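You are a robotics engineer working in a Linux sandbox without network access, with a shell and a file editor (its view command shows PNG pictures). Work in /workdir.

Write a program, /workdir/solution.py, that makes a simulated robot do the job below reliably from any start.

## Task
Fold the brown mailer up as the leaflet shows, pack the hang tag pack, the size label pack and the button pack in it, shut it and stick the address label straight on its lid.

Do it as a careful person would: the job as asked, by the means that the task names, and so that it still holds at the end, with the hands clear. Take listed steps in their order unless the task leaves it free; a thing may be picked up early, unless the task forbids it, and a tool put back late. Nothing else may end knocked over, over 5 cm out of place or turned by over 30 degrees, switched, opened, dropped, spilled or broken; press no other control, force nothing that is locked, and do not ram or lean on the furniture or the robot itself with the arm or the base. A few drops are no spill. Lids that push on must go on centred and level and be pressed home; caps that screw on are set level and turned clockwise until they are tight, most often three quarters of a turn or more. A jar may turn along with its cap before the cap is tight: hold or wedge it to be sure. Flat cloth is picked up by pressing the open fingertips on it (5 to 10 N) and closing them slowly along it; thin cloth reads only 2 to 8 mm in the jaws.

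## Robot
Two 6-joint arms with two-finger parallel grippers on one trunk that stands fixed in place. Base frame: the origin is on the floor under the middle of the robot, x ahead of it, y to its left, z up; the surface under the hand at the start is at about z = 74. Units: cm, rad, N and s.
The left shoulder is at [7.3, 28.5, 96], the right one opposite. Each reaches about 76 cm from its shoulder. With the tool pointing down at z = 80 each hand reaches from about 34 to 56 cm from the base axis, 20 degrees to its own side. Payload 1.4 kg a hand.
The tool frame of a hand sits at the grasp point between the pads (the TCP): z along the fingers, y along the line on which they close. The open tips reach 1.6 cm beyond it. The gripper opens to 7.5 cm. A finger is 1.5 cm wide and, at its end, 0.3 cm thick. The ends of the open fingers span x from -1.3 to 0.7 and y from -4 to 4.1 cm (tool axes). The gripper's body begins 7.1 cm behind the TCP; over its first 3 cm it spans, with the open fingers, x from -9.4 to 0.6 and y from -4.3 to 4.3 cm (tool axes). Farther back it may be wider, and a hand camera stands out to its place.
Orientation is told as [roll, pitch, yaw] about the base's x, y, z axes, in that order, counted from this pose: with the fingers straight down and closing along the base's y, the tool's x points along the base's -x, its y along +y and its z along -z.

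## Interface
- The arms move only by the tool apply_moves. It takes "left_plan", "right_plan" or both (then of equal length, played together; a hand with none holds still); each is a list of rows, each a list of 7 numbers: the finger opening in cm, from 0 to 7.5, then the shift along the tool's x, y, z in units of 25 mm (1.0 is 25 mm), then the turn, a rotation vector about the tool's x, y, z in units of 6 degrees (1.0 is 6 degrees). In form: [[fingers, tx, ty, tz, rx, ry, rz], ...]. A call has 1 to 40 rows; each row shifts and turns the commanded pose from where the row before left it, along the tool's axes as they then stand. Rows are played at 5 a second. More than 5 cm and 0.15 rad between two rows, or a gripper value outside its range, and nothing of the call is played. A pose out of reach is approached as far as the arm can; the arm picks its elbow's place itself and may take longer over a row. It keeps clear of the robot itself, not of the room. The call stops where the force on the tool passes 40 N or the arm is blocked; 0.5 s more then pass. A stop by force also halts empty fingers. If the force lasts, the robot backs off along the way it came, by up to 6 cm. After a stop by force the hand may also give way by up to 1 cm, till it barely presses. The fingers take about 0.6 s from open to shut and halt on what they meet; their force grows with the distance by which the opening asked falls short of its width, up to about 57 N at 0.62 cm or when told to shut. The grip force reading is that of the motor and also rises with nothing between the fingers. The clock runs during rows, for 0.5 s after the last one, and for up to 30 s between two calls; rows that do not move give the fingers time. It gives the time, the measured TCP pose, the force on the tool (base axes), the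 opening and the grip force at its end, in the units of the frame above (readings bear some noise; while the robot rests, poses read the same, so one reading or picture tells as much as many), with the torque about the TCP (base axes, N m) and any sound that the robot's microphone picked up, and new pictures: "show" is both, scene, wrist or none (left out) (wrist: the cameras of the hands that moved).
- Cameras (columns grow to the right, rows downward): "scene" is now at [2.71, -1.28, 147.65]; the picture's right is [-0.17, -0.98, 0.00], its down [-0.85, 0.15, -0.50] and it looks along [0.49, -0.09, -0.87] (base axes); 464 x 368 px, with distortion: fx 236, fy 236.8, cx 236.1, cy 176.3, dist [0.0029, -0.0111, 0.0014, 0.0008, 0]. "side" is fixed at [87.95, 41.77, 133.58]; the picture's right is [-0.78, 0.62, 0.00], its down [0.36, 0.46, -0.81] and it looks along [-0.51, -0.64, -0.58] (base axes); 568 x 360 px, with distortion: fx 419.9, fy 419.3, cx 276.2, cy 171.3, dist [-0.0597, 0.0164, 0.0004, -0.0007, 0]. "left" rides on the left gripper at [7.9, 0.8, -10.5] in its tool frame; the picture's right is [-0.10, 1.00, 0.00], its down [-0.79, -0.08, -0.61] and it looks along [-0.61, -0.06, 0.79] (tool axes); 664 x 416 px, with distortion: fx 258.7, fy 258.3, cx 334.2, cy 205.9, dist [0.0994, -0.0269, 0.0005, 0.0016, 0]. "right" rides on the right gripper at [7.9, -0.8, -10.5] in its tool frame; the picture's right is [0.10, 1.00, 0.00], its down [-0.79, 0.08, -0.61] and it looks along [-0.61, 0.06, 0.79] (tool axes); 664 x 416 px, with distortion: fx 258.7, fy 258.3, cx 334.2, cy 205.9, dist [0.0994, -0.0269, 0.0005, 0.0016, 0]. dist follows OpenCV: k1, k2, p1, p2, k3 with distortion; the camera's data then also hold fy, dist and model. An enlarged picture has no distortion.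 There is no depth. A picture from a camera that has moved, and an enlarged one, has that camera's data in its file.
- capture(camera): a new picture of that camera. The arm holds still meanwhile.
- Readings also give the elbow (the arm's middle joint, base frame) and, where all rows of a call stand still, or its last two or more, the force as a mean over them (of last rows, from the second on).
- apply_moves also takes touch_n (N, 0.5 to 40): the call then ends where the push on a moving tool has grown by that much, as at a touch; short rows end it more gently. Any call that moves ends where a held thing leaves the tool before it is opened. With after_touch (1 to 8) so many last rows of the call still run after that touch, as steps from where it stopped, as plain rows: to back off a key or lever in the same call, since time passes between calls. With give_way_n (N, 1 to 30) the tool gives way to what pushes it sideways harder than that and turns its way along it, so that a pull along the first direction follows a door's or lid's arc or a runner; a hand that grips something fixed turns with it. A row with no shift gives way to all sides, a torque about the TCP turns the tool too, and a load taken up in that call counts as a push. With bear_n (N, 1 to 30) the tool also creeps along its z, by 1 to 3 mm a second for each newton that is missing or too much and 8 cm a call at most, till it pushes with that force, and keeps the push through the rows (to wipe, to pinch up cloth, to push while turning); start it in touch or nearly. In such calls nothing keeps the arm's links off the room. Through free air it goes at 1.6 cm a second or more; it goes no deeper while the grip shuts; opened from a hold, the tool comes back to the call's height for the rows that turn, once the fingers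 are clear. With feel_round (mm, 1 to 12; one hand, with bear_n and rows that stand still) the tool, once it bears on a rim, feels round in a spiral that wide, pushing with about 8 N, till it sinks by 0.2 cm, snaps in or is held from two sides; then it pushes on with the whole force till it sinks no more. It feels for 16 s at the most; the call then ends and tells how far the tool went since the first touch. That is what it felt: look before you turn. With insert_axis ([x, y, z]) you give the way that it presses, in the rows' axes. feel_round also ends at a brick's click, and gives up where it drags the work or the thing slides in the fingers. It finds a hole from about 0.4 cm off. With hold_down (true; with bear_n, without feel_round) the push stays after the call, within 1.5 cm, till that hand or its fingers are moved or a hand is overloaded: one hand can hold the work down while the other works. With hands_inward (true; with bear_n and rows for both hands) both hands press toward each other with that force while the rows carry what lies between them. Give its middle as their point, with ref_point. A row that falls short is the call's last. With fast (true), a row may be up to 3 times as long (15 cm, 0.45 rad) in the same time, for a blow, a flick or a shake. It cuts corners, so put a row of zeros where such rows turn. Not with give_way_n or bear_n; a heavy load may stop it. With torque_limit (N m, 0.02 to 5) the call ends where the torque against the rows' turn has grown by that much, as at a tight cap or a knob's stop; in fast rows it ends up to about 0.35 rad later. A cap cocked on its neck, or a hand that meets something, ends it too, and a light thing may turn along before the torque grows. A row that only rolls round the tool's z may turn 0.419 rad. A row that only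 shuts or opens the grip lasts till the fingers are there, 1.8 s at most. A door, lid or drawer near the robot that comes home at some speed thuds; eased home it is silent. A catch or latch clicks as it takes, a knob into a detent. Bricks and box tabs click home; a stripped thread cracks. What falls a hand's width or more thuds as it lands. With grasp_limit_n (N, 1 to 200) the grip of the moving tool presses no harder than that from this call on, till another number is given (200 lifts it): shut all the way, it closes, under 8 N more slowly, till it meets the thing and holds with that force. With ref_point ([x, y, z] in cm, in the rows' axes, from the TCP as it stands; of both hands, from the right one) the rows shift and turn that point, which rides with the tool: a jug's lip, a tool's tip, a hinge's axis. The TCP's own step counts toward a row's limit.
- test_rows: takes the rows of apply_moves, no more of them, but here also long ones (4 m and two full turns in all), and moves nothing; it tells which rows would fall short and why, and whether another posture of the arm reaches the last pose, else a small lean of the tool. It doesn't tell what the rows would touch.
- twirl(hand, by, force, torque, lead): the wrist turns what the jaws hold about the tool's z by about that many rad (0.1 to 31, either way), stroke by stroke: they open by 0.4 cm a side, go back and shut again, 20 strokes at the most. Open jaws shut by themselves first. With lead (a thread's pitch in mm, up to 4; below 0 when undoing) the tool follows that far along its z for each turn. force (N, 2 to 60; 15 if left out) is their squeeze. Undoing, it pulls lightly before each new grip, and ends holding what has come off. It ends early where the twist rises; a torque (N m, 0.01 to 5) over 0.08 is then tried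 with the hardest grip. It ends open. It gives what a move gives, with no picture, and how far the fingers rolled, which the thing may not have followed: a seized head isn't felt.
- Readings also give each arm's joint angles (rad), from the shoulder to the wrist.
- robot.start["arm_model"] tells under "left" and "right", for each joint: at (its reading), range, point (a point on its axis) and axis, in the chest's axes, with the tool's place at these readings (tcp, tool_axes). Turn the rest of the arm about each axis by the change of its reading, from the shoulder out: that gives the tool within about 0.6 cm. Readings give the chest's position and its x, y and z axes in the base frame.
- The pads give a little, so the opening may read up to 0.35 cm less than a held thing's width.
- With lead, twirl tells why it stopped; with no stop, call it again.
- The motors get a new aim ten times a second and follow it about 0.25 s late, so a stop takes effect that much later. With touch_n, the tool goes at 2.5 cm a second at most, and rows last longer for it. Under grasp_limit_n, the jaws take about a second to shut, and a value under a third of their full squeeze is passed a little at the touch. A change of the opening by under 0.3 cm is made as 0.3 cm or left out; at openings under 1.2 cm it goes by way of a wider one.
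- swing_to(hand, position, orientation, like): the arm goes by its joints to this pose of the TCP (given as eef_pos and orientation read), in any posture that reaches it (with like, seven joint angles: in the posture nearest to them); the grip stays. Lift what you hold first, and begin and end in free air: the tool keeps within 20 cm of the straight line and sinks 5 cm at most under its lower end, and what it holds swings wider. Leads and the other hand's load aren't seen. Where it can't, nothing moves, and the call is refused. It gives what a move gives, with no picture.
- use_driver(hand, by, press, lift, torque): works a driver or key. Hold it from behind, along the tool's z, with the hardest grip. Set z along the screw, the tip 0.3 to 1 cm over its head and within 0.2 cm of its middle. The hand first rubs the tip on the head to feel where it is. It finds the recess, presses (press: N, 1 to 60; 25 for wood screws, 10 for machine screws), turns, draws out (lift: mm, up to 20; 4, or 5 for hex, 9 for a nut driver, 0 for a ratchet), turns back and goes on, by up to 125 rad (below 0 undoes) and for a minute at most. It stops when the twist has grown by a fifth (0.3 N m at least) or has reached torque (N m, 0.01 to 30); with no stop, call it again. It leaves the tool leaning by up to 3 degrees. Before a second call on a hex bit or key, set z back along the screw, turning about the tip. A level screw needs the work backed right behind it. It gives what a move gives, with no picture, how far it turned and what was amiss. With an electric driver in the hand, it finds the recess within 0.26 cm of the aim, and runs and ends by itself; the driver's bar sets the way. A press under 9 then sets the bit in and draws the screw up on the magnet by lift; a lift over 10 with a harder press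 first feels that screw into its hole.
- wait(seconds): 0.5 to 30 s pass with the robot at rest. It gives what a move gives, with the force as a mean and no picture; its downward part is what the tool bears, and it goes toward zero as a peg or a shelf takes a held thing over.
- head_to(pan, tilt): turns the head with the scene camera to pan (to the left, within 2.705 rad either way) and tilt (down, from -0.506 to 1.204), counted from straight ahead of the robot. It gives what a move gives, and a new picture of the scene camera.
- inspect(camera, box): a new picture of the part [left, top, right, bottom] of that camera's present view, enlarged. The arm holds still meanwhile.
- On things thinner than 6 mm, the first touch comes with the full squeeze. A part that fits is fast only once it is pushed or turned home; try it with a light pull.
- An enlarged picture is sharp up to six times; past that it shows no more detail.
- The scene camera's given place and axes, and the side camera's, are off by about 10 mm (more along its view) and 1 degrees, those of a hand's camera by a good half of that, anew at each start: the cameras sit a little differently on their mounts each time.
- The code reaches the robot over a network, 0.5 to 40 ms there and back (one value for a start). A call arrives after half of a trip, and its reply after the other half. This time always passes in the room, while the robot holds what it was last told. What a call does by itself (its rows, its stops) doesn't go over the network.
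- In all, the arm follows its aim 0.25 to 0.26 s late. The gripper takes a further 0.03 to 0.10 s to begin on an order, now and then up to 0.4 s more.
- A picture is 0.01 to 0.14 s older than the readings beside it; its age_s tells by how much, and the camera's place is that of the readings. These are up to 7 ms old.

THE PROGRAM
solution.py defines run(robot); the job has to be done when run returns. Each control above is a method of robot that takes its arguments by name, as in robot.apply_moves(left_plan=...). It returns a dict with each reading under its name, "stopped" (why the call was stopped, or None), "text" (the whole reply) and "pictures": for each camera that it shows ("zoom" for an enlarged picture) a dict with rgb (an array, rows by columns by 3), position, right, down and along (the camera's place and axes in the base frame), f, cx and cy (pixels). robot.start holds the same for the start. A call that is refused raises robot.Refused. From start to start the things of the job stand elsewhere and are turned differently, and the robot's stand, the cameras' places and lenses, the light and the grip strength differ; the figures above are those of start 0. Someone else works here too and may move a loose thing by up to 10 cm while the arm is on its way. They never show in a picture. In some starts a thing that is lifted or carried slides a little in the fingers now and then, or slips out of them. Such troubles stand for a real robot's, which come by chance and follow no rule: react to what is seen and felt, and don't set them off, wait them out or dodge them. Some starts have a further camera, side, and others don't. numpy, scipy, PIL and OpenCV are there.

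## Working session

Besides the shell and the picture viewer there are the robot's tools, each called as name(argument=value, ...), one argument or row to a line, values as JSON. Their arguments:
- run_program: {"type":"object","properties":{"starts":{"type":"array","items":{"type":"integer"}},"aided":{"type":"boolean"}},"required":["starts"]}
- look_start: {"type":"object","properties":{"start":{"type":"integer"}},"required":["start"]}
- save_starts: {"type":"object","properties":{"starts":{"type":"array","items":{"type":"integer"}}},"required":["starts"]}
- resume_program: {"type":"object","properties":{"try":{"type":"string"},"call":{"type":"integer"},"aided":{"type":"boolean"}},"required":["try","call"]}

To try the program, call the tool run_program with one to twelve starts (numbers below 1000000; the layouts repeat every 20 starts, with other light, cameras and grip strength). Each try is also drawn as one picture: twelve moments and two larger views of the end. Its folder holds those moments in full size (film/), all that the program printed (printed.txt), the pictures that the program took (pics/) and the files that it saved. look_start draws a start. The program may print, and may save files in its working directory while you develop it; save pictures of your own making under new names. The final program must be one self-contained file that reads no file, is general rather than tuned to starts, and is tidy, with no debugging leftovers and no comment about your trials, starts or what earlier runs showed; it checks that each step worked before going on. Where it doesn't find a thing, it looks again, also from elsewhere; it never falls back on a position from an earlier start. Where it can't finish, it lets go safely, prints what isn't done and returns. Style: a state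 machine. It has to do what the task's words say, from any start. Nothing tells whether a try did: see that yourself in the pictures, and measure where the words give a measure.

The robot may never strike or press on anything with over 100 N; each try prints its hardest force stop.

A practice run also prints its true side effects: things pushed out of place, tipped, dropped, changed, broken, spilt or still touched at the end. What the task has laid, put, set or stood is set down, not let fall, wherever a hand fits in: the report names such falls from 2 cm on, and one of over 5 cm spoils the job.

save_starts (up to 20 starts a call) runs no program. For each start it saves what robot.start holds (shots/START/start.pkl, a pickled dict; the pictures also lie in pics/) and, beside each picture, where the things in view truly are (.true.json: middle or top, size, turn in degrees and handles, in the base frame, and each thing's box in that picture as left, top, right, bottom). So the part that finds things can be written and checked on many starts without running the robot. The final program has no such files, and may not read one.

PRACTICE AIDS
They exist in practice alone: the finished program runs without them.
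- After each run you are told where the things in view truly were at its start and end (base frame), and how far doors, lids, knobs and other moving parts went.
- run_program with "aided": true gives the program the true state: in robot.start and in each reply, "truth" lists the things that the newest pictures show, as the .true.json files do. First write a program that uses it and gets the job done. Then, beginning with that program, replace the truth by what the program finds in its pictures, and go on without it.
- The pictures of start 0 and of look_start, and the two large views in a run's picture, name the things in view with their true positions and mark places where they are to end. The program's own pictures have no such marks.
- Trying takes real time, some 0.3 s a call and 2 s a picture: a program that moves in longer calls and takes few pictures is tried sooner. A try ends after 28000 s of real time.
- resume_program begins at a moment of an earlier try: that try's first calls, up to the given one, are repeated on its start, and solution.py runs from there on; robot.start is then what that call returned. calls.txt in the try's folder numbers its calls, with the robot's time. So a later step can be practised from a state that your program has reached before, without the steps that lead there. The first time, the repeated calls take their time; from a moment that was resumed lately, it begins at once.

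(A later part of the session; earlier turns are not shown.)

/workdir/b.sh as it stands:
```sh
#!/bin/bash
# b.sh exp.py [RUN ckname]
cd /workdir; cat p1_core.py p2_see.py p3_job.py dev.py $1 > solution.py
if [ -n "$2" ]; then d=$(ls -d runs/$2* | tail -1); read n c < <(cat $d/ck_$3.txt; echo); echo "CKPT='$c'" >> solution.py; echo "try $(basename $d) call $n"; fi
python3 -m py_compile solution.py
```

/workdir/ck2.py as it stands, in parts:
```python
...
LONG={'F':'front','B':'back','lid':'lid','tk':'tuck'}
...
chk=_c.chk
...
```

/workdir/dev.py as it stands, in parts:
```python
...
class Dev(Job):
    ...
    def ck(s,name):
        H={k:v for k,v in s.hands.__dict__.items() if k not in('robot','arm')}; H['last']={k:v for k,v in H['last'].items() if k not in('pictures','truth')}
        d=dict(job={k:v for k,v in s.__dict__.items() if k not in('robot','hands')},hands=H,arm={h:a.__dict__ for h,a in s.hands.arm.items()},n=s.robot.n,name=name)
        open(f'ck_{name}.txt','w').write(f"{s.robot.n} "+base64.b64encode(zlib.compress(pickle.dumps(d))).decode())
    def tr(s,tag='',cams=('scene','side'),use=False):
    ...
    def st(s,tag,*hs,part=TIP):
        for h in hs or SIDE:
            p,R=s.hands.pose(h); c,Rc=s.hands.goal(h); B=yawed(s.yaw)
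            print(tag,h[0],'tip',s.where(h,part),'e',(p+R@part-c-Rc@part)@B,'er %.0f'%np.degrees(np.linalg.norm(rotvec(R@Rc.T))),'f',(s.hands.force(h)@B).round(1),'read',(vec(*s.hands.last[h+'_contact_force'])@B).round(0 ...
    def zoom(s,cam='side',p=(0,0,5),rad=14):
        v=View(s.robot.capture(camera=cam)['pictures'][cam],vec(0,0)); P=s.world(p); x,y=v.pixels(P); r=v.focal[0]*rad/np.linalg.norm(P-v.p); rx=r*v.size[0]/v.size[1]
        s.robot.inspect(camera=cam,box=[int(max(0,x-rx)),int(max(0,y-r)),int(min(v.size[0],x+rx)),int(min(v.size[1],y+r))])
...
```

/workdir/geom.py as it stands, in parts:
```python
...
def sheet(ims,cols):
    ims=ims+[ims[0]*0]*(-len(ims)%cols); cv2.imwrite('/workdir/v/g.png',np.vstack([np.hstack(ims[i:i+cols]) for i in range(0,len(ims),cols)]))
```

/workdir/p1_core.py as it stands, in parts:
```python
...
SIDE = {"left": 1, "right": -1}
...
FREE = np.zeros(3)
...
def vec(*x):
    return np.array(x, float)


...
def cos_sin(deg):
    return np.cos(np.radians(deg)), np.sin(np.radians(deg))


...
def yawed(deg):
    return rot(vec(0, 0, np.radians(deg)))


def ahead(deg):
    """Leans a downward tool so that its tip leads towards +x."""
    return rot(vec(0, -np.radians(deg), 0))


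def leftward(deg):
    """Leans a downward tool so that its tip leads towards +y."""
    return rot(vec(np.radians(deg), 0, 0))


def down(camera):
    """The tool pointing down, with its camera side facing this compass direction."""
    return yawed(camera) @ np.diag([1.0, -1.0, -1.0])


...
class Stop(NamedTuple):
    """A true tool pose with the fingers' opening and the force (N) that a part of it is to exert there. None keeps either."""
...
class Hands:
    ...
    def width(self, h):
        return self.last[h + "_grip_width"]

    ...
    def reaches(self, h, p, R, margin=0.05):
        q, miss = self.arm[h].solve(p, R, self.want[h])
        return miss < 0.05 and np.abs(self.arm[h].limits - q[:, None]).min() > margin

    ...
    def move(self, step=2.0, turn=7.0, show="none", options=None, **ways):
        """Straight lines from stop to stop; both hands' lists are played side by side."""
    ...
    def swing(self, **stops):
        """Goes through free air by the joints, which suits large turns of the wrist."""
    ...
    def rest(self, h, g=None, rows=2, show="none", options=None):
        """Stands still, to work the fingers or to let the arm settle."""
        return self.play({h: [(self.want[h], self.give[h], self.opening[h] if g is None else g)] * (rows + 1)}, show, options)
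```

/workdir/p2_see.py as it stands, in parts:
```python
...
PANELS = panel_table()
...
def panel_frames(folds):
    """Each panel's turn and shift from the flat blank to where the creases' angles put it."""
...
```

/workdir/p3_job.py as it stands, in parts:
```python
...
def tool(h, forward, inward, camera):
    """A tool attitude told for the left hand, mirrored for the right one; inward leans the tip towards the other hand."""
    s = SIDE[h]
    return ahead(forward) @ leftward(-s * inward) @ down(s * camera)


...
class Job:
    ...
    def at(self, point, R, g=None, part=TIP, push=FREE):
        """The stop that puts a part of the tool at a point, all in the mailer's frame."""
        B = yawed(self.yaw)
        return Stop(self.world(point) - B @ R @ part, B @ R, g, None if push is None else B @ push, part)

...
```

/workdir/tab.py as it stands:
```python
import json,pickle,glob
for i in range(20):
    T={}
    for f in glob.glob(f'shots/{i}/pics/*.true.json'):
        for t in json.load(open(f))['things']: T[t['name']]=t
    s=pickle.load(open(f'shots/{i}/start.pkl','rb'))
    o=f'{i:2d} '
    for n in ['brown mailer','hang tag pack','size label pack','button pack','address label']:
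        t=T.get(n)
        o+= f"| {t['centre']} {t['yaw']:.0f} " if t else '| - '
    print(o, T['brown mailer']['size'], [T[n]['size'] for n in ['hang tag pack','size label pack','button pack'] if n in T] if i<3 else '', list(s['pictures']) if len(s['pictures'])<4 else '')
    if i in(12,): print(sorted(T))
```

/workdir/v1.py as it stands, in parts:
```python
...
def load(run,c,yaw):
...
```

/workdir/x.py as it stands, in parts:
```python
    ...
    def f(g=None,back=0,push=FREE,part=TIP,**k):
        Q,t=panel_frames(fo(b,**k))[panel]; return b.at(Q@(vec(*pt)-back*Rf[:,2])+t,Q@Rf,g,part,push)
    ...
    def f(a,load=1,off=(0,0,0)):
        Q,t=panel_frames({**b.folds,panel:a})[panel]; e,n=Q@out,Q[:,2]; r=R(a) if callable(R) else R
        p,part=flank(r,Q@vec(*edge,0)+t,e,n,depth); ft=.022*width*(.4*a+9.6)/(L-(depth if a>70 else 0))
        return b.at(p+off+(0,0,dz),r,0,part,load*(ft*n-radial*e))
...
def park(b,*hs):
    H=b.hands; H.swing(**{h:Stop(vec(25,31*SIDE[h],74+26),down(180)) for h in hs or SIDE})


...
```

View /workdir/v/m.png

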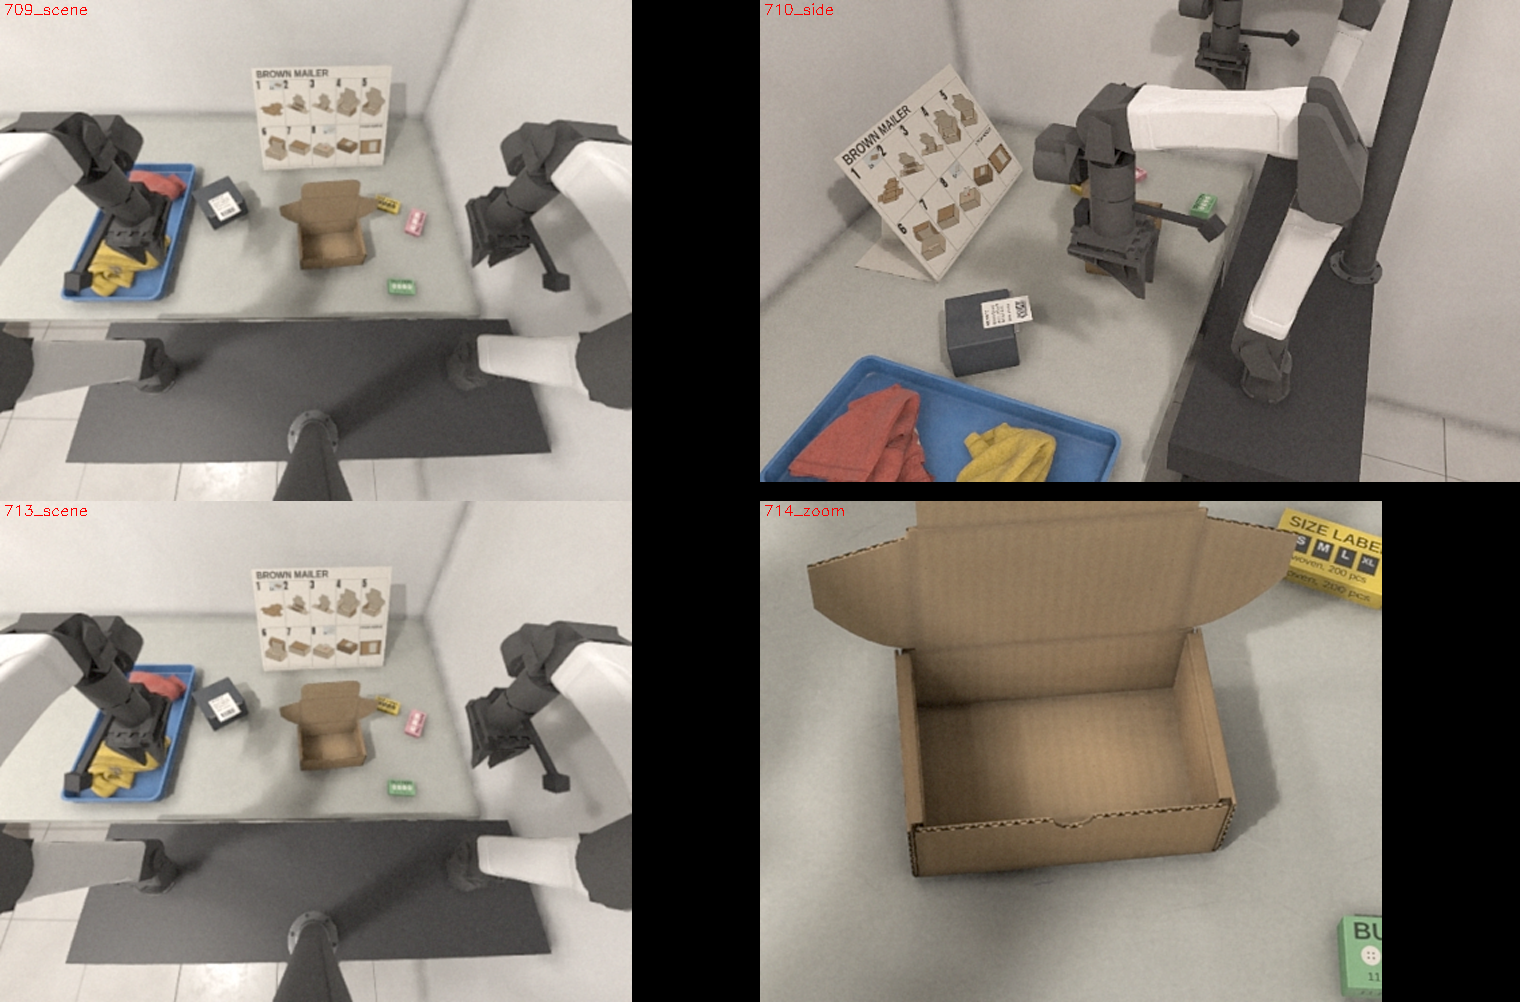

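```bash
cd /workdir; cat off.py ck2.py; sed -n 1,200p geom.py | grep -n "def \|^[A-Z]" ; python3 - <<'EOF'
import json,glob
d=json.load(open(sorted(glob.glob('shots/9/pics/*scene*.true.json'))[0]))
for t in (d if isinstance(d,list) else d['things']):
    if 'inside' in t['name'] or 'pack' in t['name'] or 'label' in t['name'] or 'lid' in t['name']: print(t)
EOF
```

```text
import pickle
exec(open('/workdir/p1_core.py').read()); exec(open('/workdir/p2_see.py').read()); exec(open('/workdir/p3_job.py').read())
np.set_printoptions(precision=2,suppress=True,linewidth=200)
S=pickle.load(open('/workdir/shots/9/start.pkl','rb'))
class FR: start=S
H=Hands(FR)
# pose checker with the new names
from off import *
import geom, chk as _c
from geom import sheet
LONG={'F':'front','B':'back','lid':'lid','tk':'tuck'}
for a,b in(('l','left'),('r','right')):
    for c,d in(('fe','front ear'),('be','back ear'),('o','outer'),('t','top'),('i','inner'),('w','wing')): LONG[a+c]=b+' '+d
def on(panel,pt,ang):
    f={n:0 for n in PANELS}; f.update({LONG[k]:v for k,v in ang.items()}); R,t=panel_frames(f)[LONG.get(panel,panel)]; return R@vec(*pt)+t
chk=_c.chk
def aim(h,az,el,roll=0):
    """told for the left hand: pointing to compass az, el below the horizon, camera on top at roll 0; roll>0 turns camera to the pointing direction's left"""
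    s=SIDE[h]; return yawed(s*az)@ahead(90-el)@down(s*roll)
5:def A(*x): return np.array(x,float)
6:def rv(v): return Rot.from_rotvec(v).as_matrix()
7:def mir(p): return p+[(u,-v) for u,v in p[::-1]]
8:PANELS={'base':(None,None,None,mir([(-5.67,8.83),(5.67,8.83)])),
21:def box_frames(ang):
29:    def __init__(s,V,name='',ds=.6):
34:    def at(s,R,t):
36:def cd(a,b,far=4):
44:def dist(As,Bs,far=4): return min((cd(a,b,far),a.name,b.name) for a in As for b in Bs)
45:def boxv(x,y,z): return [(a,b,c) for a in x for b in y for c in z]
46:def cyl(p,q,r,n=10):
49:PC={n:Cvx([(u,v,z) for u,v in P[3] for z in(0,.3)],n,.5) for n,P in PANELS.items()}
50:def box(ang,c=(0,0,0),B=np.eye(3)):
52:FING={}
57:BODY=[Cvx(boxv((-9.2,.6),(-4.4,4.4),(-8.9,-6.9)),'body',1),Cvx(cyl((-4.3,0,-8.9),(-4.3,0,-15),3),'motor',1),Cvx(boxv((-9.3,-7.3),(-1.7,1.7),(-11,-9)),'conn',1)]
58:CAM={h:[Cvx([A(8.6,s*.85,-11.6)+rv((0,-.65,0))@v for v in np.array(boxv(*[(-1.1,1.1)]*3))],'cam'),Cvx(cyl((-1.3,0,-11.8),(8,s*.85,-11.8),.5,4),'stalk')] for h,s in(('left',1),('right',-1))}
59:def hand(h,p,R,g):
62:U={'w':Cvx(cyl((0,0,-3),(0,0,9.5),3.),'wrist5',1.2),'p':Cvx(cyl((0,0,-4),(0,0,4),3.5),'wrist4',1.2),'l':Cvx(boxv((-3,3),(-3.3,3.3),(0,7.4)),'link4',1.2),'f':Cvx(cyl((0,0,0),(0,0,25),3.4),'fore',1.5),'u':Cvx(cyl((0,0,0),(0,0,26),3.6),'upper',1.5)}
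63:def fr(z,y):
65:def arm(h,p,R,g,q=None):
68:PLAT=[Cvx(boxv((-8,15.5),(-43,45),(78,86.3)),'platform',2)]
69:def render(groups,c,az,el,span=40,W=420,H=340):
84:def scene(ang,c,L=None,R=None,B=np.eye(3)):
89:def sheet(ims,cols):
{'name': 'hang tag pack', 'centre': [48.7, -31.8, 74.8], 'size': [9.0, 4.5, 1.7], 'yaw': 155.0, 'tilt': 0, 'foot_top_z': [74.0, 75.7], 'box': [303, 159, 319, 175]}
{'name': 'brown mailer inside', 'top': [39.6, 0.7, 74.3], 'size': [13.2, 8.6], 'yaw': -84.0}
{'name': 'size label pack', 'centre': [55.3, -17.5, 74.8], 'size': [8.0, 4.5, 1.7], 'yaw': -117.0, 'tilt': 0, 'foot_top_z': [74.0, 75.7], 'box': [266, 142, 288, 159]}
{'name': 'button pack', 'centre': [30.2, -20.9, 74.8], 'size': [7.0, 4.2, 1.7], 'yaw': -93.0, 'tilt': 0, 'foot_top_z': [74.0, 75.7], 'box': [280, 198, 301, 212]}
{'name': 'address label', 'centre': [50.1, 25.4, 81.5], 'size': [6.0, 8.0, 0.0], 'yaw': -56.0, 'tilt': 0, 'foot_top_z': [81.5, 81.6], 'box': [161, 137, 180, 157]}
```

```bash
cd /workdir; python3 tab.py
```

```text
 0 | [36.6, -10.0, 74.1] -100 | [48.3, -44.8, 74.8] -17 | [51.9, -33.3, 74.8] 96 | [41.6, -34.4, 74.8] -129 | [55.2, 16.0, 81.5] -66  [17.6, 11.3, 0.3] [[9.0, 4.5, 1.7], [8.0, 4.5, 1.7], [7.0, 4.2, 1.7]] 
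 1 | [36.6, 4.3, 74.1] -87 | [54.5, -18.2, 74.8] 172 | [40.6, -36.2, 74.8] -42 | [58.3, -32.1, 74.8] 170 | [49.5, 27.3, 81.5] -107  [17.6, 11.3, 0.3] [[9.0, 4.5, 1.7], [8.0, 4.5, 1.7], [7.0, 4.2, 1.7]] 
 2 | [25.5, -2.3, 74.1] -96 | [39.0, -32.9, 74.8] 47 | [52.4, -30.7, 74.8] -74 | [24.0, -33.9, 74.8] -62 | [46.4, 27.2, 81.5] -109  [17.6, 11.3, 0.3] [[9.0, 4.5, 1.7], [8.0, 4.5, 1.7], [7.0, 4.2, 1.7]] 
 3 | [34.1, -11.2, 74.1] -82 | [38.6, -40.7, 74.8] 157 | [51.0, -29.2, 74.8] -43 | [22.4, -32.6, 74.8] -121 | [43.8, 24.6, 81.5] -97  [17.6, 11.3, 0.3]  
 4 | [38.0, -3.7, 74.1] -127 | [46.7, -35.3, 74.8] -75 | [64.9, -29.2, 74.8] 131 | [36.4, -32.3, 74.8] -118 | [52.1, 21.1, 81.5] -96  [17.6, 11.3, 0.3]  
 5 | [33.2, 3.2, 74.1] -105 | [57.9, -18.5, 74.8] -118 | [41.3, -28.3, 74.8] 16 | [28.8, -24.4, 74.8] 23 | [46.8, 27.4, 81.5] -67  [17.6, 11.3, 0.3]  
 6 | [42.5, 4.9, 74.1] -91 | [53.8, -18.3, 74.8] -93 | [64.3, -17.3, 74.8] 109 | [42.9, -37.3, 74.8] -13 | [51.5, 26.0, 81.5] -100  [17.6, 11.3, 0.3]  
 7 | [44.1, 2.3, 74.1] -88 | [51.4, -30.1, 74.8] -30 | [59.5, -17.1, 74.8] -83 | [31.9, -20.0, 74.8] 162 | [60.1, 31.6, 81.5] -116  [17.6, 11.3, 0.3]  
 8 | [39.3, 2.0, 74.1] -83 | [46.1, -33.8, 74.8] -62 | [57.6, -24.2, 74.8] -120 | [67.1, -19.1, 74.8] 32 | [51.5, 24.6, 81.5] -96  [17.6, 11.3, 0.3]  
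 9 | [39.2, 0.7, 74.1] -84 | [48.7, -31.8, 74.8] 155 | [55.3, -17.5, 74.8] -117 | [30.2, -20.9, 74.8] -93 | [50.1, 25.4, 81.5] -56  [17.6, 11.3, 0.3]  
10 | [38.8, 2.1, 74.1] -89 | [52.0, -21.9, 74.8] 55 | [52.2, -33.2, 74.8] 134 | [34.8, -28.5, 74.8] -106 | [56.8, 24.7, 81.5] -63  [17.6, 11.3, 0.3]  
11 | [51.0, -2.3, 74.1] 30 | [46.2, -30.6, 74.8] -24 | [64.8, -24.6, 74.8] -66 | [31.5, -25.2, 74.8] 102 | [58.3, 26.5, 81.5] -90  [17.6, 11.3, 0.3]  
12 | [43.3, 2.2, 74.1] -95 | [50.1, -26.4, 74.8] -69 | [59.8, -18.9, 74.8] 42 | [30.1, -30.5, 74.8] -67 | [50.5, 25.9, 81.5] -54  [17.6, 11.3, 0.3]  
['address label', 'brown mailer', 'brown mailer front wall', 'brown mailer inside', 'brown mailer left inner wall', 'brown mailer right back ear', 'brown mailer right front ear', 'brown mailer right inner wall', 'brown mailer right outer wall', 'brown mailer right wall top', 'button pack', 'hang tag pack', 'label feeder', 'shirt tray', 'size label pack', 'yellow t-shirt']
13 | [26.7, 4.0, 74.1] -95 | [29.6, -31.1, 74.8] 45 | [52.3, -17.0, 74.8] 117 | [38.4, -19.0, 74.8] 73 | [50.3, 24.2, 81.5] -60  [17.6, 11.3, 0.3]  
14 | [41.5, -3.3, 74.1] -79 | [57.6, -28.7, 74.8] -165 | [74.4, -24.7, 74.8] 171 | [37.8, -33.5, 74.8] 111 | [54.2, 25.5, 81.5] -53  [17.6, 11.3, 0.3]  
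15 | [31.3, -1.1, 74.1] -94 | [40.5, -29.0, 74.8] -95 | [49.7, -23.5, 74.8] 9 | [56.5, -35.0, 74.8] 73 | [52.9, 27.6, 81.5] -66  [17.6, 11.3, 0.3]  
16 | [38.9, 0.1, 74.1] -74 | [60.8, -13.8, 74.8] -13 | [53.7, -36.6, 74.8] -85 | [36.2, -25.5, 74.8] -64 | [54.8, 28.9, 81.5] -74  [17.6, 11.3, 0.3]  
17 | [25.3, 1.1, 74.1] -89 | [59.2, -18.5, 74.8] -172 | [46.0, -37.0, 74.8] 10 | [42.9, -21.6, 74.8] 34 | [49.9, 25.8, 81.5] -75  [17.6, 11.3, 0.3]  
18 | [33.7, 3.9, 74.1] -97 | [46.3, -34.6, 74.8] 18 | [53.3, -19.7, 74.8] -31 | [35.5, -38.2, 74.8] -109 | [50.9, 26.5, 81.5] -91  [17.6, 11.3, 0.3]  
19 | [34.7, -0.9, 74.1] -70 | [54.9, -34.7, 74.8] 83 | [45.6, -31.8, 74.8] 4 | [55.1, -15.5, 74.8] 143 | [49.0, 27.0, 81.5] -93  [17.6, 11.3, 0.3]  
```

```bash
cd /workdir; cat chk.py | head -40; cat > t1.py <<'EOF'
from ck2 import *
base=dict(F=89,B=87,lfe=90,rfe=90,lbe=90,rbe=90,lo=90,ro=90,lt=88,rt=88,li=92,ri=92)
def wing(h,phi,lam,t=25,a=7.6,w=4.2,g=.3,slip=0):
    S=SIDE[h]; f={n:0 for n in PANELS}; ang={**base,'lw':phi,'rw':phi,'lid':lam}; f.update({LONG[k]:v for k,v in ang.items()})
    Q,c=panel_frames(f)[h+' wing']; ct,st=cos_sin(t-slip); z=vec(-ct,-S*st,0); x=vec(-st,S*ct,0); R=Q@np.c_[x,np.cross(z,x),z]
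    return ang,(Q@vec(11.97+a,S*(7.66+w),.15)+c,R,g)
ims=[]
for phi,lam,slip in((0,0,0),(45,0,0),(95,0,0),(95,25,0),(95,50,0),(95,50,20)):
    ang,L=wing('left',phi,lam,slip=slip); _,R=wing('right',phi,lam,slip=slip)
    chk(f'{phi} {lam} {slip}',ang,L,R,(38,-5.5,74),ims)
sheet(ims,3)
EOF
python3 t1.py
```

```text
from geom import *
import geom
from lib import *
def chk(tag,ang,L=None,R=None,c=(39,0,74),yaw=0,ims=None,views=((200,25),(270,10)),skip=()):
    c=A(*c); B=Rz(yaw); bx=box(ang,c,B); o=tag; P={}; g=[(bx,(90,150,215))]
    for h,T,col in(('left',L,(230,150,110)),('right',R,(120,200,120))):
        if T is None: continue
        tip,Rr,gg=T; Rw=B@Rr; P[h],q,e=arm(h,c+B@A(*tip)-Rw@A(0,0,1.6),Rw,gg); g.append((P[h],col))
        m=np.minimum(q-K[h].lim[:,0],K[h].lim[:,1]-q); d=dist([p for p in P[h] if p.name!='tip'],[b for b in bx if b.name not in skip])
        zt=min(p.V[:,2].min() for p in P[h] if p.name not in('tip','fin'))-74
        o+=f' | {h[0]} ik{e:.1f} j{m.argmin()}:{m.min():.2f} box{d[0]:.1f}({d[1]},{d[2]}) pl{dist(P[h],PLAT)[0]:.1f} z{zt:.1f}'
    if len(P)==2: d=dist(P['left'],P['right']); o+=f' | LR {d[0]:.1f}({d[1]},{d[2]})'
    print(o)
    if ims is not None:
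        for az,el in views: ims.append(render(g,c+(0,0,10),az,el,span=55))Traceback (most recent call last):
  File "/workdir/t1.py", line 10, in <module>
    chk(f'{phi} {lam} {slip}',ang,L,R,(38,-5.5,74),ims)
    ~~~^^^^^^^^^^^^^^^^^^^^^^^^^^^^^^^^^^^^^^^^^^^^^^^^
  File "/workdir/chk.py", line 5, in chk
    c=A(*c); B=Rz(yaw); bx=box(ang,c,B); o=tag; P={}; g=[(bx,(90,150,215))]
               ~~^^^^^
  File "/workdir/lib.py", line 101, in Rz
    def Rz(a): return rv(A(0,0,np.radians(a)))
                         ~^^^^^^^^^^^^^^^^^^^
  File "/workdir/lib.py", line 10, in A
    def A(*x): return np.array(x,float)
                      ~~~~~~~~^^^^^^^^^
ValueError: setting an array element with a sequence. The requested array has an inhomogeneous shape after 1 dimensions. The detected shape was (3,) + inhomogeneous part.
```

```bash
cd /workdir; sed -i 's/(38,-5.5,74),ims)/(38,-5.5,74),ims=ims,views=((200,25),))/' t1.py; python3 t1.py
```

```text
0 0 0 | l ik0.0 j3:0.50 box1.7(fin,lw) pl7.5 z19.8 | r ik0.0 j3:0.46 box1.7(fin,rw) pl7.9 z20.2 | LR 12.9(mount,mount)
45 0 0 | l ik0.0 j3:0.85 box1.4(fin,tk) pl8.2 z20.5 | r ik0.0 j3:0.87 box1.4(fin,tk) pl8.7 z20.5 | LR 8.3(body,body)
95 0 0 | l ik0.0 j3:0.65 box0.4(fin,tk) pl7.8 z20.1 | r ik0.0 j3:0.83 box0.4(fin,tk) pl8.7 z20.8 | LR -0.5(wrist5,wrist5)
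95 25 0 | l ik0.0 j4:0.88 box0.4(fin,tk) pl5.1 z13.4 | r ik0.0 j2:0.62 box0.4(fin,tk) pl5.1 z13.4 | LR -0.8(wrist5,wrist5)
95 50 0 | l ik0.0 j4:0.47 box0.4(fin,tk) pl3.0 z3.0 | r ik0.0 j2:0.21 box0.4(fin,tk) pl3.2 z3.0 | LR 0.3(wrist5,wrist5)
95 50 20 | l ik0.0 j4:0.81 box-0.9(fin,tk) pl3.2 z8.7 | r ik0.0 j2:0.42 box-0.8(fin,tk) pl3.2 z8.7 | LR 0.2(wrist5,wrist5)
```

View /workdir/v/g.png

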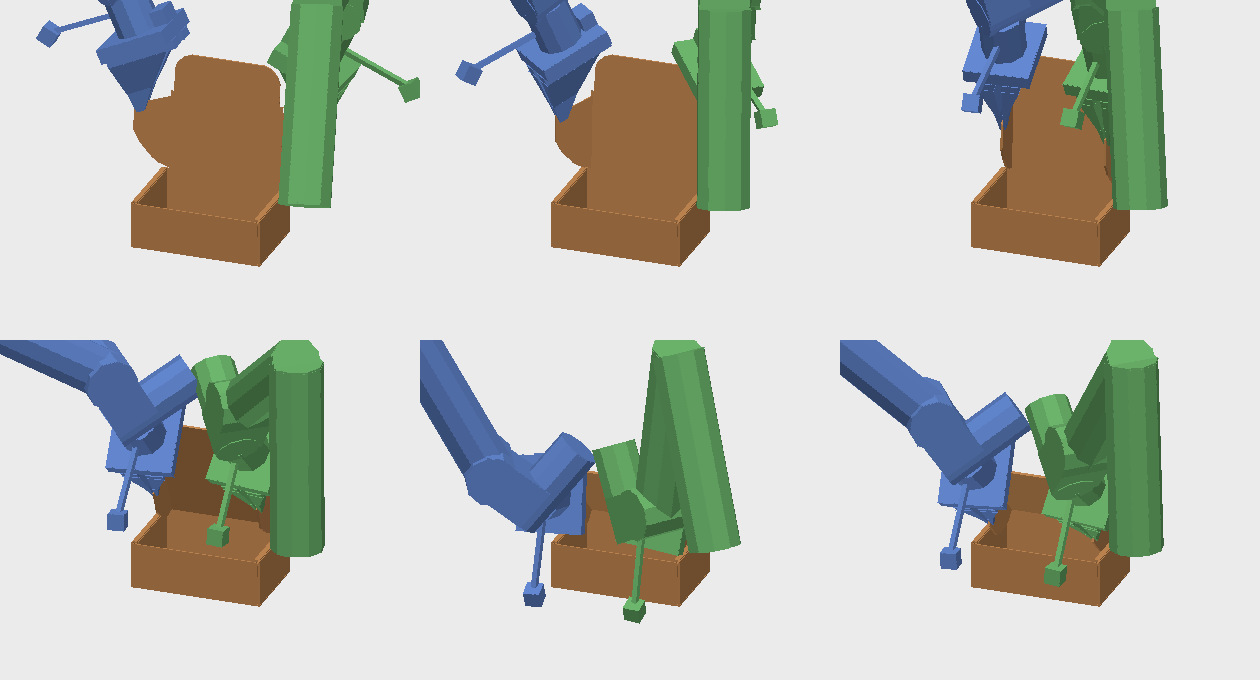

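```bash
cd /workdir
cat >> xl.py <<'EOF'
def pack(b,centre,yaw,level,width):
    H=b.hands; h='right'; c=vec(*centre[:2],74.)+b.gauge[0]; best=None; G=vec(0,0,.9)
    for al in range(0,50,5):
        for cam in(yaw,yaw+180):
            R=yawed(cam-180)@ahead(al)@down(180); z=.35+.7*cos_sin(al)[0]+.65*cos_sin(al)[1]
            if best is None and all(H.reaches(h,c+(0,0,z+k)-R@G,R,.12) for k in(0,9)): best=al,R,z
    al,R,z=best; print('pack lean',al); s=lambda k,g:Stop(c+(0,0,z+k)-R@G,R,g)
    H.swing(right=s(9,width+2)); H.move(right=[s(2.5,width+2),s(0,width+2)]); H.rest(h,0,3,options=dict(grasp_limit_n=15)); print('w',H.width(h)); H.move(right=s(9,0))
    R2=leftward(al)@down(270); t=lambda k,g:b.at((.3,0,z+.3+1.7*level+k),R2,g,G)
    H.swing(right=t(9-1.7*level,0)); H.move(right=[t(1,0),t(-.1,0)]); H.rest(h,0,1); b.st('down',h,part=G); H.rest(h,width+.8,2,options=dict(grasp_limit_n=200)); H.move(right=t(9-1.7*level,width+.8))
def wing_grip(b,h,t=45,a=7.4,w=3.9):
    S=SIDE[h]; ct,st=cos_sin(t); z=vec(-ct,-S*st,0); x=vec(-st,S*ct,0); R=np.c_[x,np.cross(z,x),z]
    def f(phi,g=None,back=0):
        Q,c=panel_frames({**b.folds,h+' wing':phi})[h+' wing']; return b.at(Q@(vec(11.97+a,S*(7.66+w),.15)-back*z)+c,Q@R,g)
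    return f
def wings(b,top=82):
    H=b.hands; f={h:wing_grip(b,h) for h in SIDE}
    H.swing(**{h:f[h](0,4,6) for h in SIDE}); H.move(**{h:f[h](0,4) for h in SIDE}); b.st('in'); H.move(**{h:[f[h](0,0)]*4 for h in SIDE}); b.st('shut'); b.tr()
    H.move(**{h:[f[h](a) for a in list(np.arange(12,top,12))+[top,top]] for h in SIDE}); b.st('top'); b.tr()
    H.move(**{h:[f[h](a) for a in np.linspace(top,42,5)]+[f[h](42,3)]*2+[f[h](42,3,6)] for h in SIDE}); b.tr('rest',['scene','side','left','right'],True)
def wings_in(b,end=100,lid=50,a=7,w=4):
    H=b.hands; l0=b.folds['lid']
    def f(h,phi,lam,off=0):
        S=SIDE[h]; Q,c=panel_frames({**b.folds,h+' wing':phi,'lid':lam})[h+' wing']; n=Q[:,2]; F=.22*max(0,min(phi-b.folds[h+' wing'],.4*phi+9.6))/w
        Ql=panel_frames({**b.folds,'lid':lam})['lid'][0]; G=.34*max(0,min(lam-l0,.4*lam+9.6))/a/2
        return b.at(Q@vec(11.97+a,S*(7.66+w),-off)+c,tool(h,0,40,180),0,vec(.6*(1-phi/100),0,1.6),F*vec(0,-S,0)+G*Ql[:,2])
    p0={h:b.folds[h+' wing'] for h in SIDE}
    H.swing(**{h:f(h,p0[h],l0,3)._replace(p=f(h,p0[h],l0,3).p+(0,0,4)) for h in SIDE}); H.move(**{h:[f(h,p0[h],l0,k) for k in(2,0)] for h in SIDE}); b.st('touch'); b.tr()
    H.move(**{h:[f(h,x,l0) for x in np.linspace(p0[h],end,7)[1:]] for h in SIDE}); b.st('in'); b.tr()
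    H.move(**{h:[f(h,end,x) for x in list(np.linspace(l0,lid,7)[1:])+[lid]] for h in SIDE}); b.st('tilted'); b.tr()
    H.move(**{h:[f(h,88,lid,k)._replace(push=FREE) for k in(0,3)] for h in SIDE}); b.tr('rest',['scene','side','left','right'],True)
EOF
cat > x1.py <<'EOF'
def run(robot):
    b=Dev(robot); H=b.hands
    for i,(c,y,w) in enumerate((((48.7,-31.8),155,4.5),((55.5,-23.6),-112,4.5),((27.8,-24.1),-94,4.2))): pack(b,c,y,i,w)
    park(b); b.tr('',['scene','side'],True); b.ck('P'); b.zoom('scene')
    wings(b); b.ck('W'); wings_in(b); park(b); b.tr('',['scene','side'],True); b.ck('WI'); b.zoom('scene')
EOF
cat xl.py x1.py > x.py; ./b.sh x.py 075 L
```

```text
try 075_start9 call 645
```

resume_program(
  try="075_start9",
  call=645,
  aided=true,
)

```text
start 9: the program ran to its end; ended at 850 s after 79 calls; force stops 0; side effects: none; picture: runs/076_start9/film.png
truly, at the start (base frame, cm): brown mailer middle [39.2, 0.7, 74.1], turned -84.0 degrees; hang tag pack middle [48.7, -31.8, 74.8], turned 155.0 degrees; brown mailer inside top [39.6, 0.7, 74.3], turned -84.0 degrees; size label pack middle [55.3, -17.5, 74.8], turned -117.0 degrees; button pack middle [30.2, -20.9, 74.8], turned -93.0 degrees; address label middle [50.1, 25.4, 81.5], turned -56.0 degrees; brown mailer left front ear middle [29.4, 10.7, 74.1], turned to -0.0 degrees (shut 90.0, open 0.0); brown mailer left outer wall middle [37.9, 12.6, 74.1], turned to -0.0 degrees (shut 90.0, open 0.0); brown mailer left wall top middle [37.5, 16.1, 74.1], turned to 0.0 degrees (shut 90.0, open 0.0); brown mailer right inner wall middle [41.2, -18.1, 74.1], turned to 0.0 degrees (shut 90.0, open 0.0); brown mailer front wall middle [30.4, -0.2, 74.1], turned to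 0.0 degrees (shut 90.0, open 0.0); brown mailer left inner wall middle [37.1, 19.5, 74.1], turned to 0.0 degrees (shut 90.0, open 0.0); brown mailer right front ear middle [31.7, -11.2, 74.1], turned to -0.0 degrees (shut 90.0, open 0.0); brown mailer right wall top middle [40.8, -14.7, 74.1], turned to 0.0 degrees (shut 90.0, open 0.0); brown mailer right outer wall middle [40.4, -11.2, 74.1], turned to -0.0 degrees (shut 90.0, open 0.0); brown mailer left back ear middle [46.6, 12.5, 74.1], turned to 0.0 degrees (shut 90.0, open 0.0)
truly, at the end (base frame, cm): brown mailer middle [22.3, 14.1, 74.1], turned -93.0 degrees; hang tag pack middle [39.9, -4.4, 74.8], turned -85.0 degrees; brown mailer inside top [22.7, 14.0, 74.3], turned -93.0 degrees; size label pack middle [39.9, -4.6, 76.5], turned -85.0 degrees; button pack middle [39.9, -4.8, 78.2], turned -85.0 degrees; address label middle [50.1, 25.4, 81.5], turned -56.0 degrees; brown mailer left lid wing middle [26.6, 23.3, 85.9], turned to 40.7 degrees (shut 90.0, open 0.0); brown mailer tuck flap middle [27.2, 13.8, 94.2], turned to -0.0 degrees (shut 90.0, open 0.0); brown mailer left wall top middle [22.8, 22.6, 80.5], turned to 79.1 degrees (shut 90.0, open 0.0); brown mailer lid middle [27.6, 13.8, 85.9], turned to 1.5 degrees (shut 90.0, open 0.0); brown mailer left outer wall middle [22.9, 22.9, 77.3], turned to 89.7 degrees (shut 90.0, open 0.0); brown mailer left inner wall middle [22.8, 22.2, 77.5], turned to 100.1 degrees (shut 90.0, open 0.0); brown mailer back wall middle [27.9, 13.7, 77.3], turned to 91.2 degrees (shut 90.0, open 0.0); brown mailer right lid wing middle [25.5, 4.4, 85.9], turned to 40.0 degrees (shut 90.0, open 0.0); brown mailer right wall top middle [21.8, 5.6, 80.5], turned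 to 86.1 degrees (shut 90.0, open 0.0); brown mailer right inner wall middle [21.8, 5.9, 77.4], turned to 93.3 degrees (shut 90.0, open 0.0)
truly, parts that move: brown mailer left front ear turns from 90 (shut) to 0 (open) degrees: -0 at the start, -0 to 90.1 on the way, 89.5 at the end; brown mailer left outer wall turns from 90 (shut) to 0 (open) degrees: -0 at the start, -0 to 90.4 on the way, 89.7 at the end; brown mailer left wall top turns from 90 (shut) to 0 (open) degrees: 0 at the start, 0 to 80.4 on the way, 79.1 at the end; brown mailer right inner wall turns from 90 (shut) to 0 (open) degrees: 0 at the start, 0 to 93.3 on the way, 93.3 at the end; brown mailer front wall turns from 90 (shut) to 0 (open) degrees: 0 at the start, 0 to 89.8 on the way, 89.8 at the end; brown mailer left inner wall turns from 90 (shut) to 0 (open) degrees: 0 at the start, 0 to 126.2 on the way, 100.1 at the end; brown mailer right front ear turns from 90 (shut) to 0 (open) degrees: -0 at the start, -0 to 89.6 on the way, 89.5 at the end; brown mailer right wall top turns from 90 (shut) to 0 (open) degrees: 0 at the start, 0 to 87.6 on the way, 86.1 at the end
pack lean 0
w 4.45
down r tip [0.4  0.05 1.39] e [0.09 0.05 0.14] er 0 f [-0.1 -0.1 -0.4] read [ 1. -0. -0.] g 4.45
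pack lean 10
w 4.42
down r tip [0.37 0.01 3.29] e [0.07 0.01 0.24] er 0 f [-0.1 -0.2 -0.7] read [0. 1. 0.] g 4.42
pack lean 0
w 4.16
down r tip [0.34 0.09 4.89] e [0.04 0.09 0.24] er 0 f [ 0.1 -0.2 -0.8] read [ 1.  0. -1.] g 4.16
>>  ([28.9, 8.3, 74.1], -16.0, 0) F=89 B=90 lbe=90 lo=90 lt=79 li=100 lid=2 rw=1
in l tip [ 5.35 11.65 13.75] e [-0.08  0.09 -0.1 ] er 0 f [-0.3 -0.1  0.4] read [-1. -1. -1.] g 4.03
in r tip [  5.43 -11.64  14.03] e [ 0.   -0.08  0.19] er 0 f [ 0.7  1.4 -2. ] read [-0. -1.  0.] g 3.97
shut l tip [ 5.36 11.62 13.79] e [-0.07  0.06 -0.05] er 0 f [-0.1 -0.1  0.2] read [ 1. -1.  0.] g 0.22
shut r tip [  5.43 -11.63  13.9 ] e [ 0.   -0.07  0.05] er 0 f [ 0.1  0.8 -0.8] read [-1.  0.  1.] g 0.22
>>  ([29.0, 8.2, 74.2], -16.0, 0) lbe=90 rbe=90 lo=90 lt=79 li=100 ro=90 rt=86 lid=2
top l tip [ 1.35  8.28 13.53] e [-0.22  0.08 -0.21] er 1 f [ 0.6 -0.1 -0.1] read [ 0. -1. -0.] g 0.22
top r tip [ 1.67 -8.24 13.85] e [ 0.1  -0.04  0.12] er 0 f [-0.  -0.2 -0.1] read [ 1. -1. -0.] g 0.22
>>  ([29.0, 8.5, 74.2], -16.0, 0) lo=90 lt=79 li=100 ro=90 rt=86 ri=93 lid=2 lw=82 rw=81
>> rest ([29.1, 8.6, 74.1], -17.0, 0) rfe=90 lo=90 lt=79 li=100 ro=90 rt=86 ri=93 lw=41 rw=40
touch l tip [ 3.38 10.88 13.21] e [ 0.09  0.1  -0.16] er 0 f [0.1 0.1 0.3] read [ 3.  2. -0.] g 0.0
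touch r tip [  3.39 -10.93  13.35] e [ 0.05 -0.1  -0.02] er 0 f [-0.1  0.1 -0.3] read [-1. -1. -0.] g 0.0
>>  ([29.0, 8.6, 74.1], -18.0, 0) lbe=90 rbe=90 lo=90 lt=79 li=100 ro=90 rt=86 ri=93 lw=41 rw=40
in l tip [ 1.44  6.44 13.62] e [-0.03 -0.67  0.29] er 2 f [ 0.3 -0.7  0.2] read [ 1. -0. -0.] g 0.0
in r tip [ 1.58 -6.5  14.03] e [0.11 0.61 0.7 ] er 2 f [-0.   1.5 -0.6] read [-1. -3.  1.] g 0.0
>>  ([25.0, 11.0, 74.1], -15.0, 0) B=90 lbe=90 rbe=90 lt=79 li=100 rt=86 lid=2 lw=41 rw=40
tilted l tip [-2.46  6.43  8.36] e [-0.2  -0.69  0.48] er 2 f [ 0.  -1.1 -1.5] read [-0. -0.  0.] g 0.0
tilted r tip [-2.14 -6.17  8.84] e [0.13 0.94 0.95] er 2 f [-0.5  1.  -1. ] read [ 0. -1. -1.] g 0.0
>>  ([22.3, 14.1, 74.1], -4.0, 0) B=91 lbe=90 rbe=90 lt=79 ro=90 rt=86 ri=93 lid=2 lw=41 rw=44
>> rest ([22.3, 14.1, 74.1], -3.0, 0) B=91 lbe=90 rbe=90 lo=90 lt=79 li=100 ro=90 rt=86 lid=2 lw=41 rw=40
>>  ([22.3, 14.1, 74.1], -3.0, 0) F=90 B=91 lbe=90 lo=90 lt=79 li=100 lid=2 lw=41 rw=40
```

```bash
cd /workdir; cat > t2.py <<'EOF'
exec(open('t1.py').read().split('ims=[]')[0])
ims=[]
for tag,R in(('v',down(270)),('l20',leftward(20)@down(270)),('l45',leftward(45)@down(270)),('f10',ahead(10)@down(270)),('f15',ahead(15)@down(270)),('f10 l20',ahead(10)@leftward(20)@down(270))):
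    for z in(1,9):
        chk(f'{tag} {z}',base,None,((.3,0,z),R,5),(38,-5.5,74),ims=ims if z==1 else None,views=((270,15),))
for pl,pr in((0,125),(30,125),(60,110),(80,80)):
    ang,L=wing('left',pl,0,t=25); _,R=wing('right',pr,0,t=45); ang['rw']=pr
    chk(f'{pl} {pr}',ang,L,R,(38,-5.5,74))
for lam in(0,25,47):
  for xc in(35,38):
    ang,L=wing('left',95,lam,t=25); _,R=wing('right',95,lam,t=45)
    chk(f'{lam} {xc}',ang,L,(R[0]+(0,-.3,0),tool('right',0,40,180),0),(xc,-5.5,74))
sheet(ims,3)
EOF
python3 t2.py
```

```text
v 1 | r ik0.0 j3:0.74 box-0.9(wrist5,tk) pl7.0 z8.3
v 9 | r ik0.0 j3:0.50 box0.6(fin,lid) pl7.4 z16.3
l20 1 | r ik0.0 j3:1.09 box-2.1(wrist5,tk) pl7.5 z7.6
l20 9 | r ik0.0 j3:0.83 box0.6(fin,lid) pl8.0 z15.6
l45 1 | r ik0.0 j4:0.84 box-2.3(wrist5,tk) pl7.7 z3.0
l45 9 | r ik0.0 j4:0.84 box0.5(fin,lid) pl8.3 z11.0
f10 1 | r ik0.0 j3:0.97 box0.1(fin,F) pl7.3 z7.3
f10 9 | r ik0.0 j3:0.72 box2.0(mount,lid) pl7.7 z15.3
f15 1 | r ik0.0 j3:1.08 box-0.5(fin,F) pl7.4 z6.7
f15 9 | r ik0.0 j3:0.82 box2.7(mount,lid) pl7.8 z14.7
f10 l20 1 | r ik0.0 j2:1.03 box-0.1(fin,F) pl7.8 z6.6
f10 l20 9 | r ik0.0 j3:1.06 box1.9(fin,lid) pl8.3 z14.6
0 125 | l ik0.0 j3:0.50 box1.7(fin,lw) pl7.5 z19.8 | r ik0.0 j3:0.73 box1.3(fin,rw) pl8.3 z16.8 | LR 1.7(body,wrist5)
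30 125 | l ik0.0 j3:0.78 box1.5(fin,tk) pl8.1 z20.4 | r ik0.0 j3:0.73 box1.3(fin,rw) pl8.3 z16.8 | LR 1.5(body,wrist5)
60 110 | l ik0.0 j3:0.85 box1.2(fin,tk) pl8.2 z20.5 | r ik0.0 j4:0.91 box1.3(fin,rw) pl8.9 z17.0 | LR 2.5(link4,wrist5)
80 80 | l ik0.0 j3:0.77 box0.8(fin,tk) pl8.0 z20.3 | r ik0.0 j2:0.76 box1.3(fin,rw) pl9.7 z17.0 | LR 4.7(wrist5,wrist5)
0 35 | l ik0.0 j3:0.68 box0.4(fin,tk) pl8.1 z20.4 | r ik0.0 j3:0.77 box1.0(fin,rw) pl8.3 z17.9 | LR 8.9(wrist5,body)
0 38 | l ik0.0 j3:0.65 box0.4(fin,tk) pl7.8 z20.1 | r ik0.0 j3:0.70 box1.0(fin,rw) pl8.0 z17.9 | LR 9.2(wrist5,body)
25 35 | l ik0.0 j4:0.84 box0.4(fin,tk) pl2.2 z13.4 | r ik0.0 j4:0.85 box1.0(fin,rw) pl8.5 z15.6 | LR 8.1(wrist5,body)
25 38 | l ik0.0 j4:0.88 box0.4(fin,tk) pl5.1 z13.4 | r ik0.0 j4:0.85 box1.0(fin,rw) pl8.2 z15.6 | LR 8.3(wrist5,body)
47 35 | l ik0.0 j4:0.46 box0.4(fin,tk) pl0.4 z4.3 | r ik0.0 j4:0.85 box1.0(fin,rw) pl8.3 z12.7 | LR 10.6(body,tip)
47 38 | l ik0.0 j4:0.52 box0.4(fin,tk) pl3.4 z4.3 | r ik0.0 j4:0.85 box1.0(fin,rw) pl8.1 z12.7 | LR 10.6(body,tip)
```

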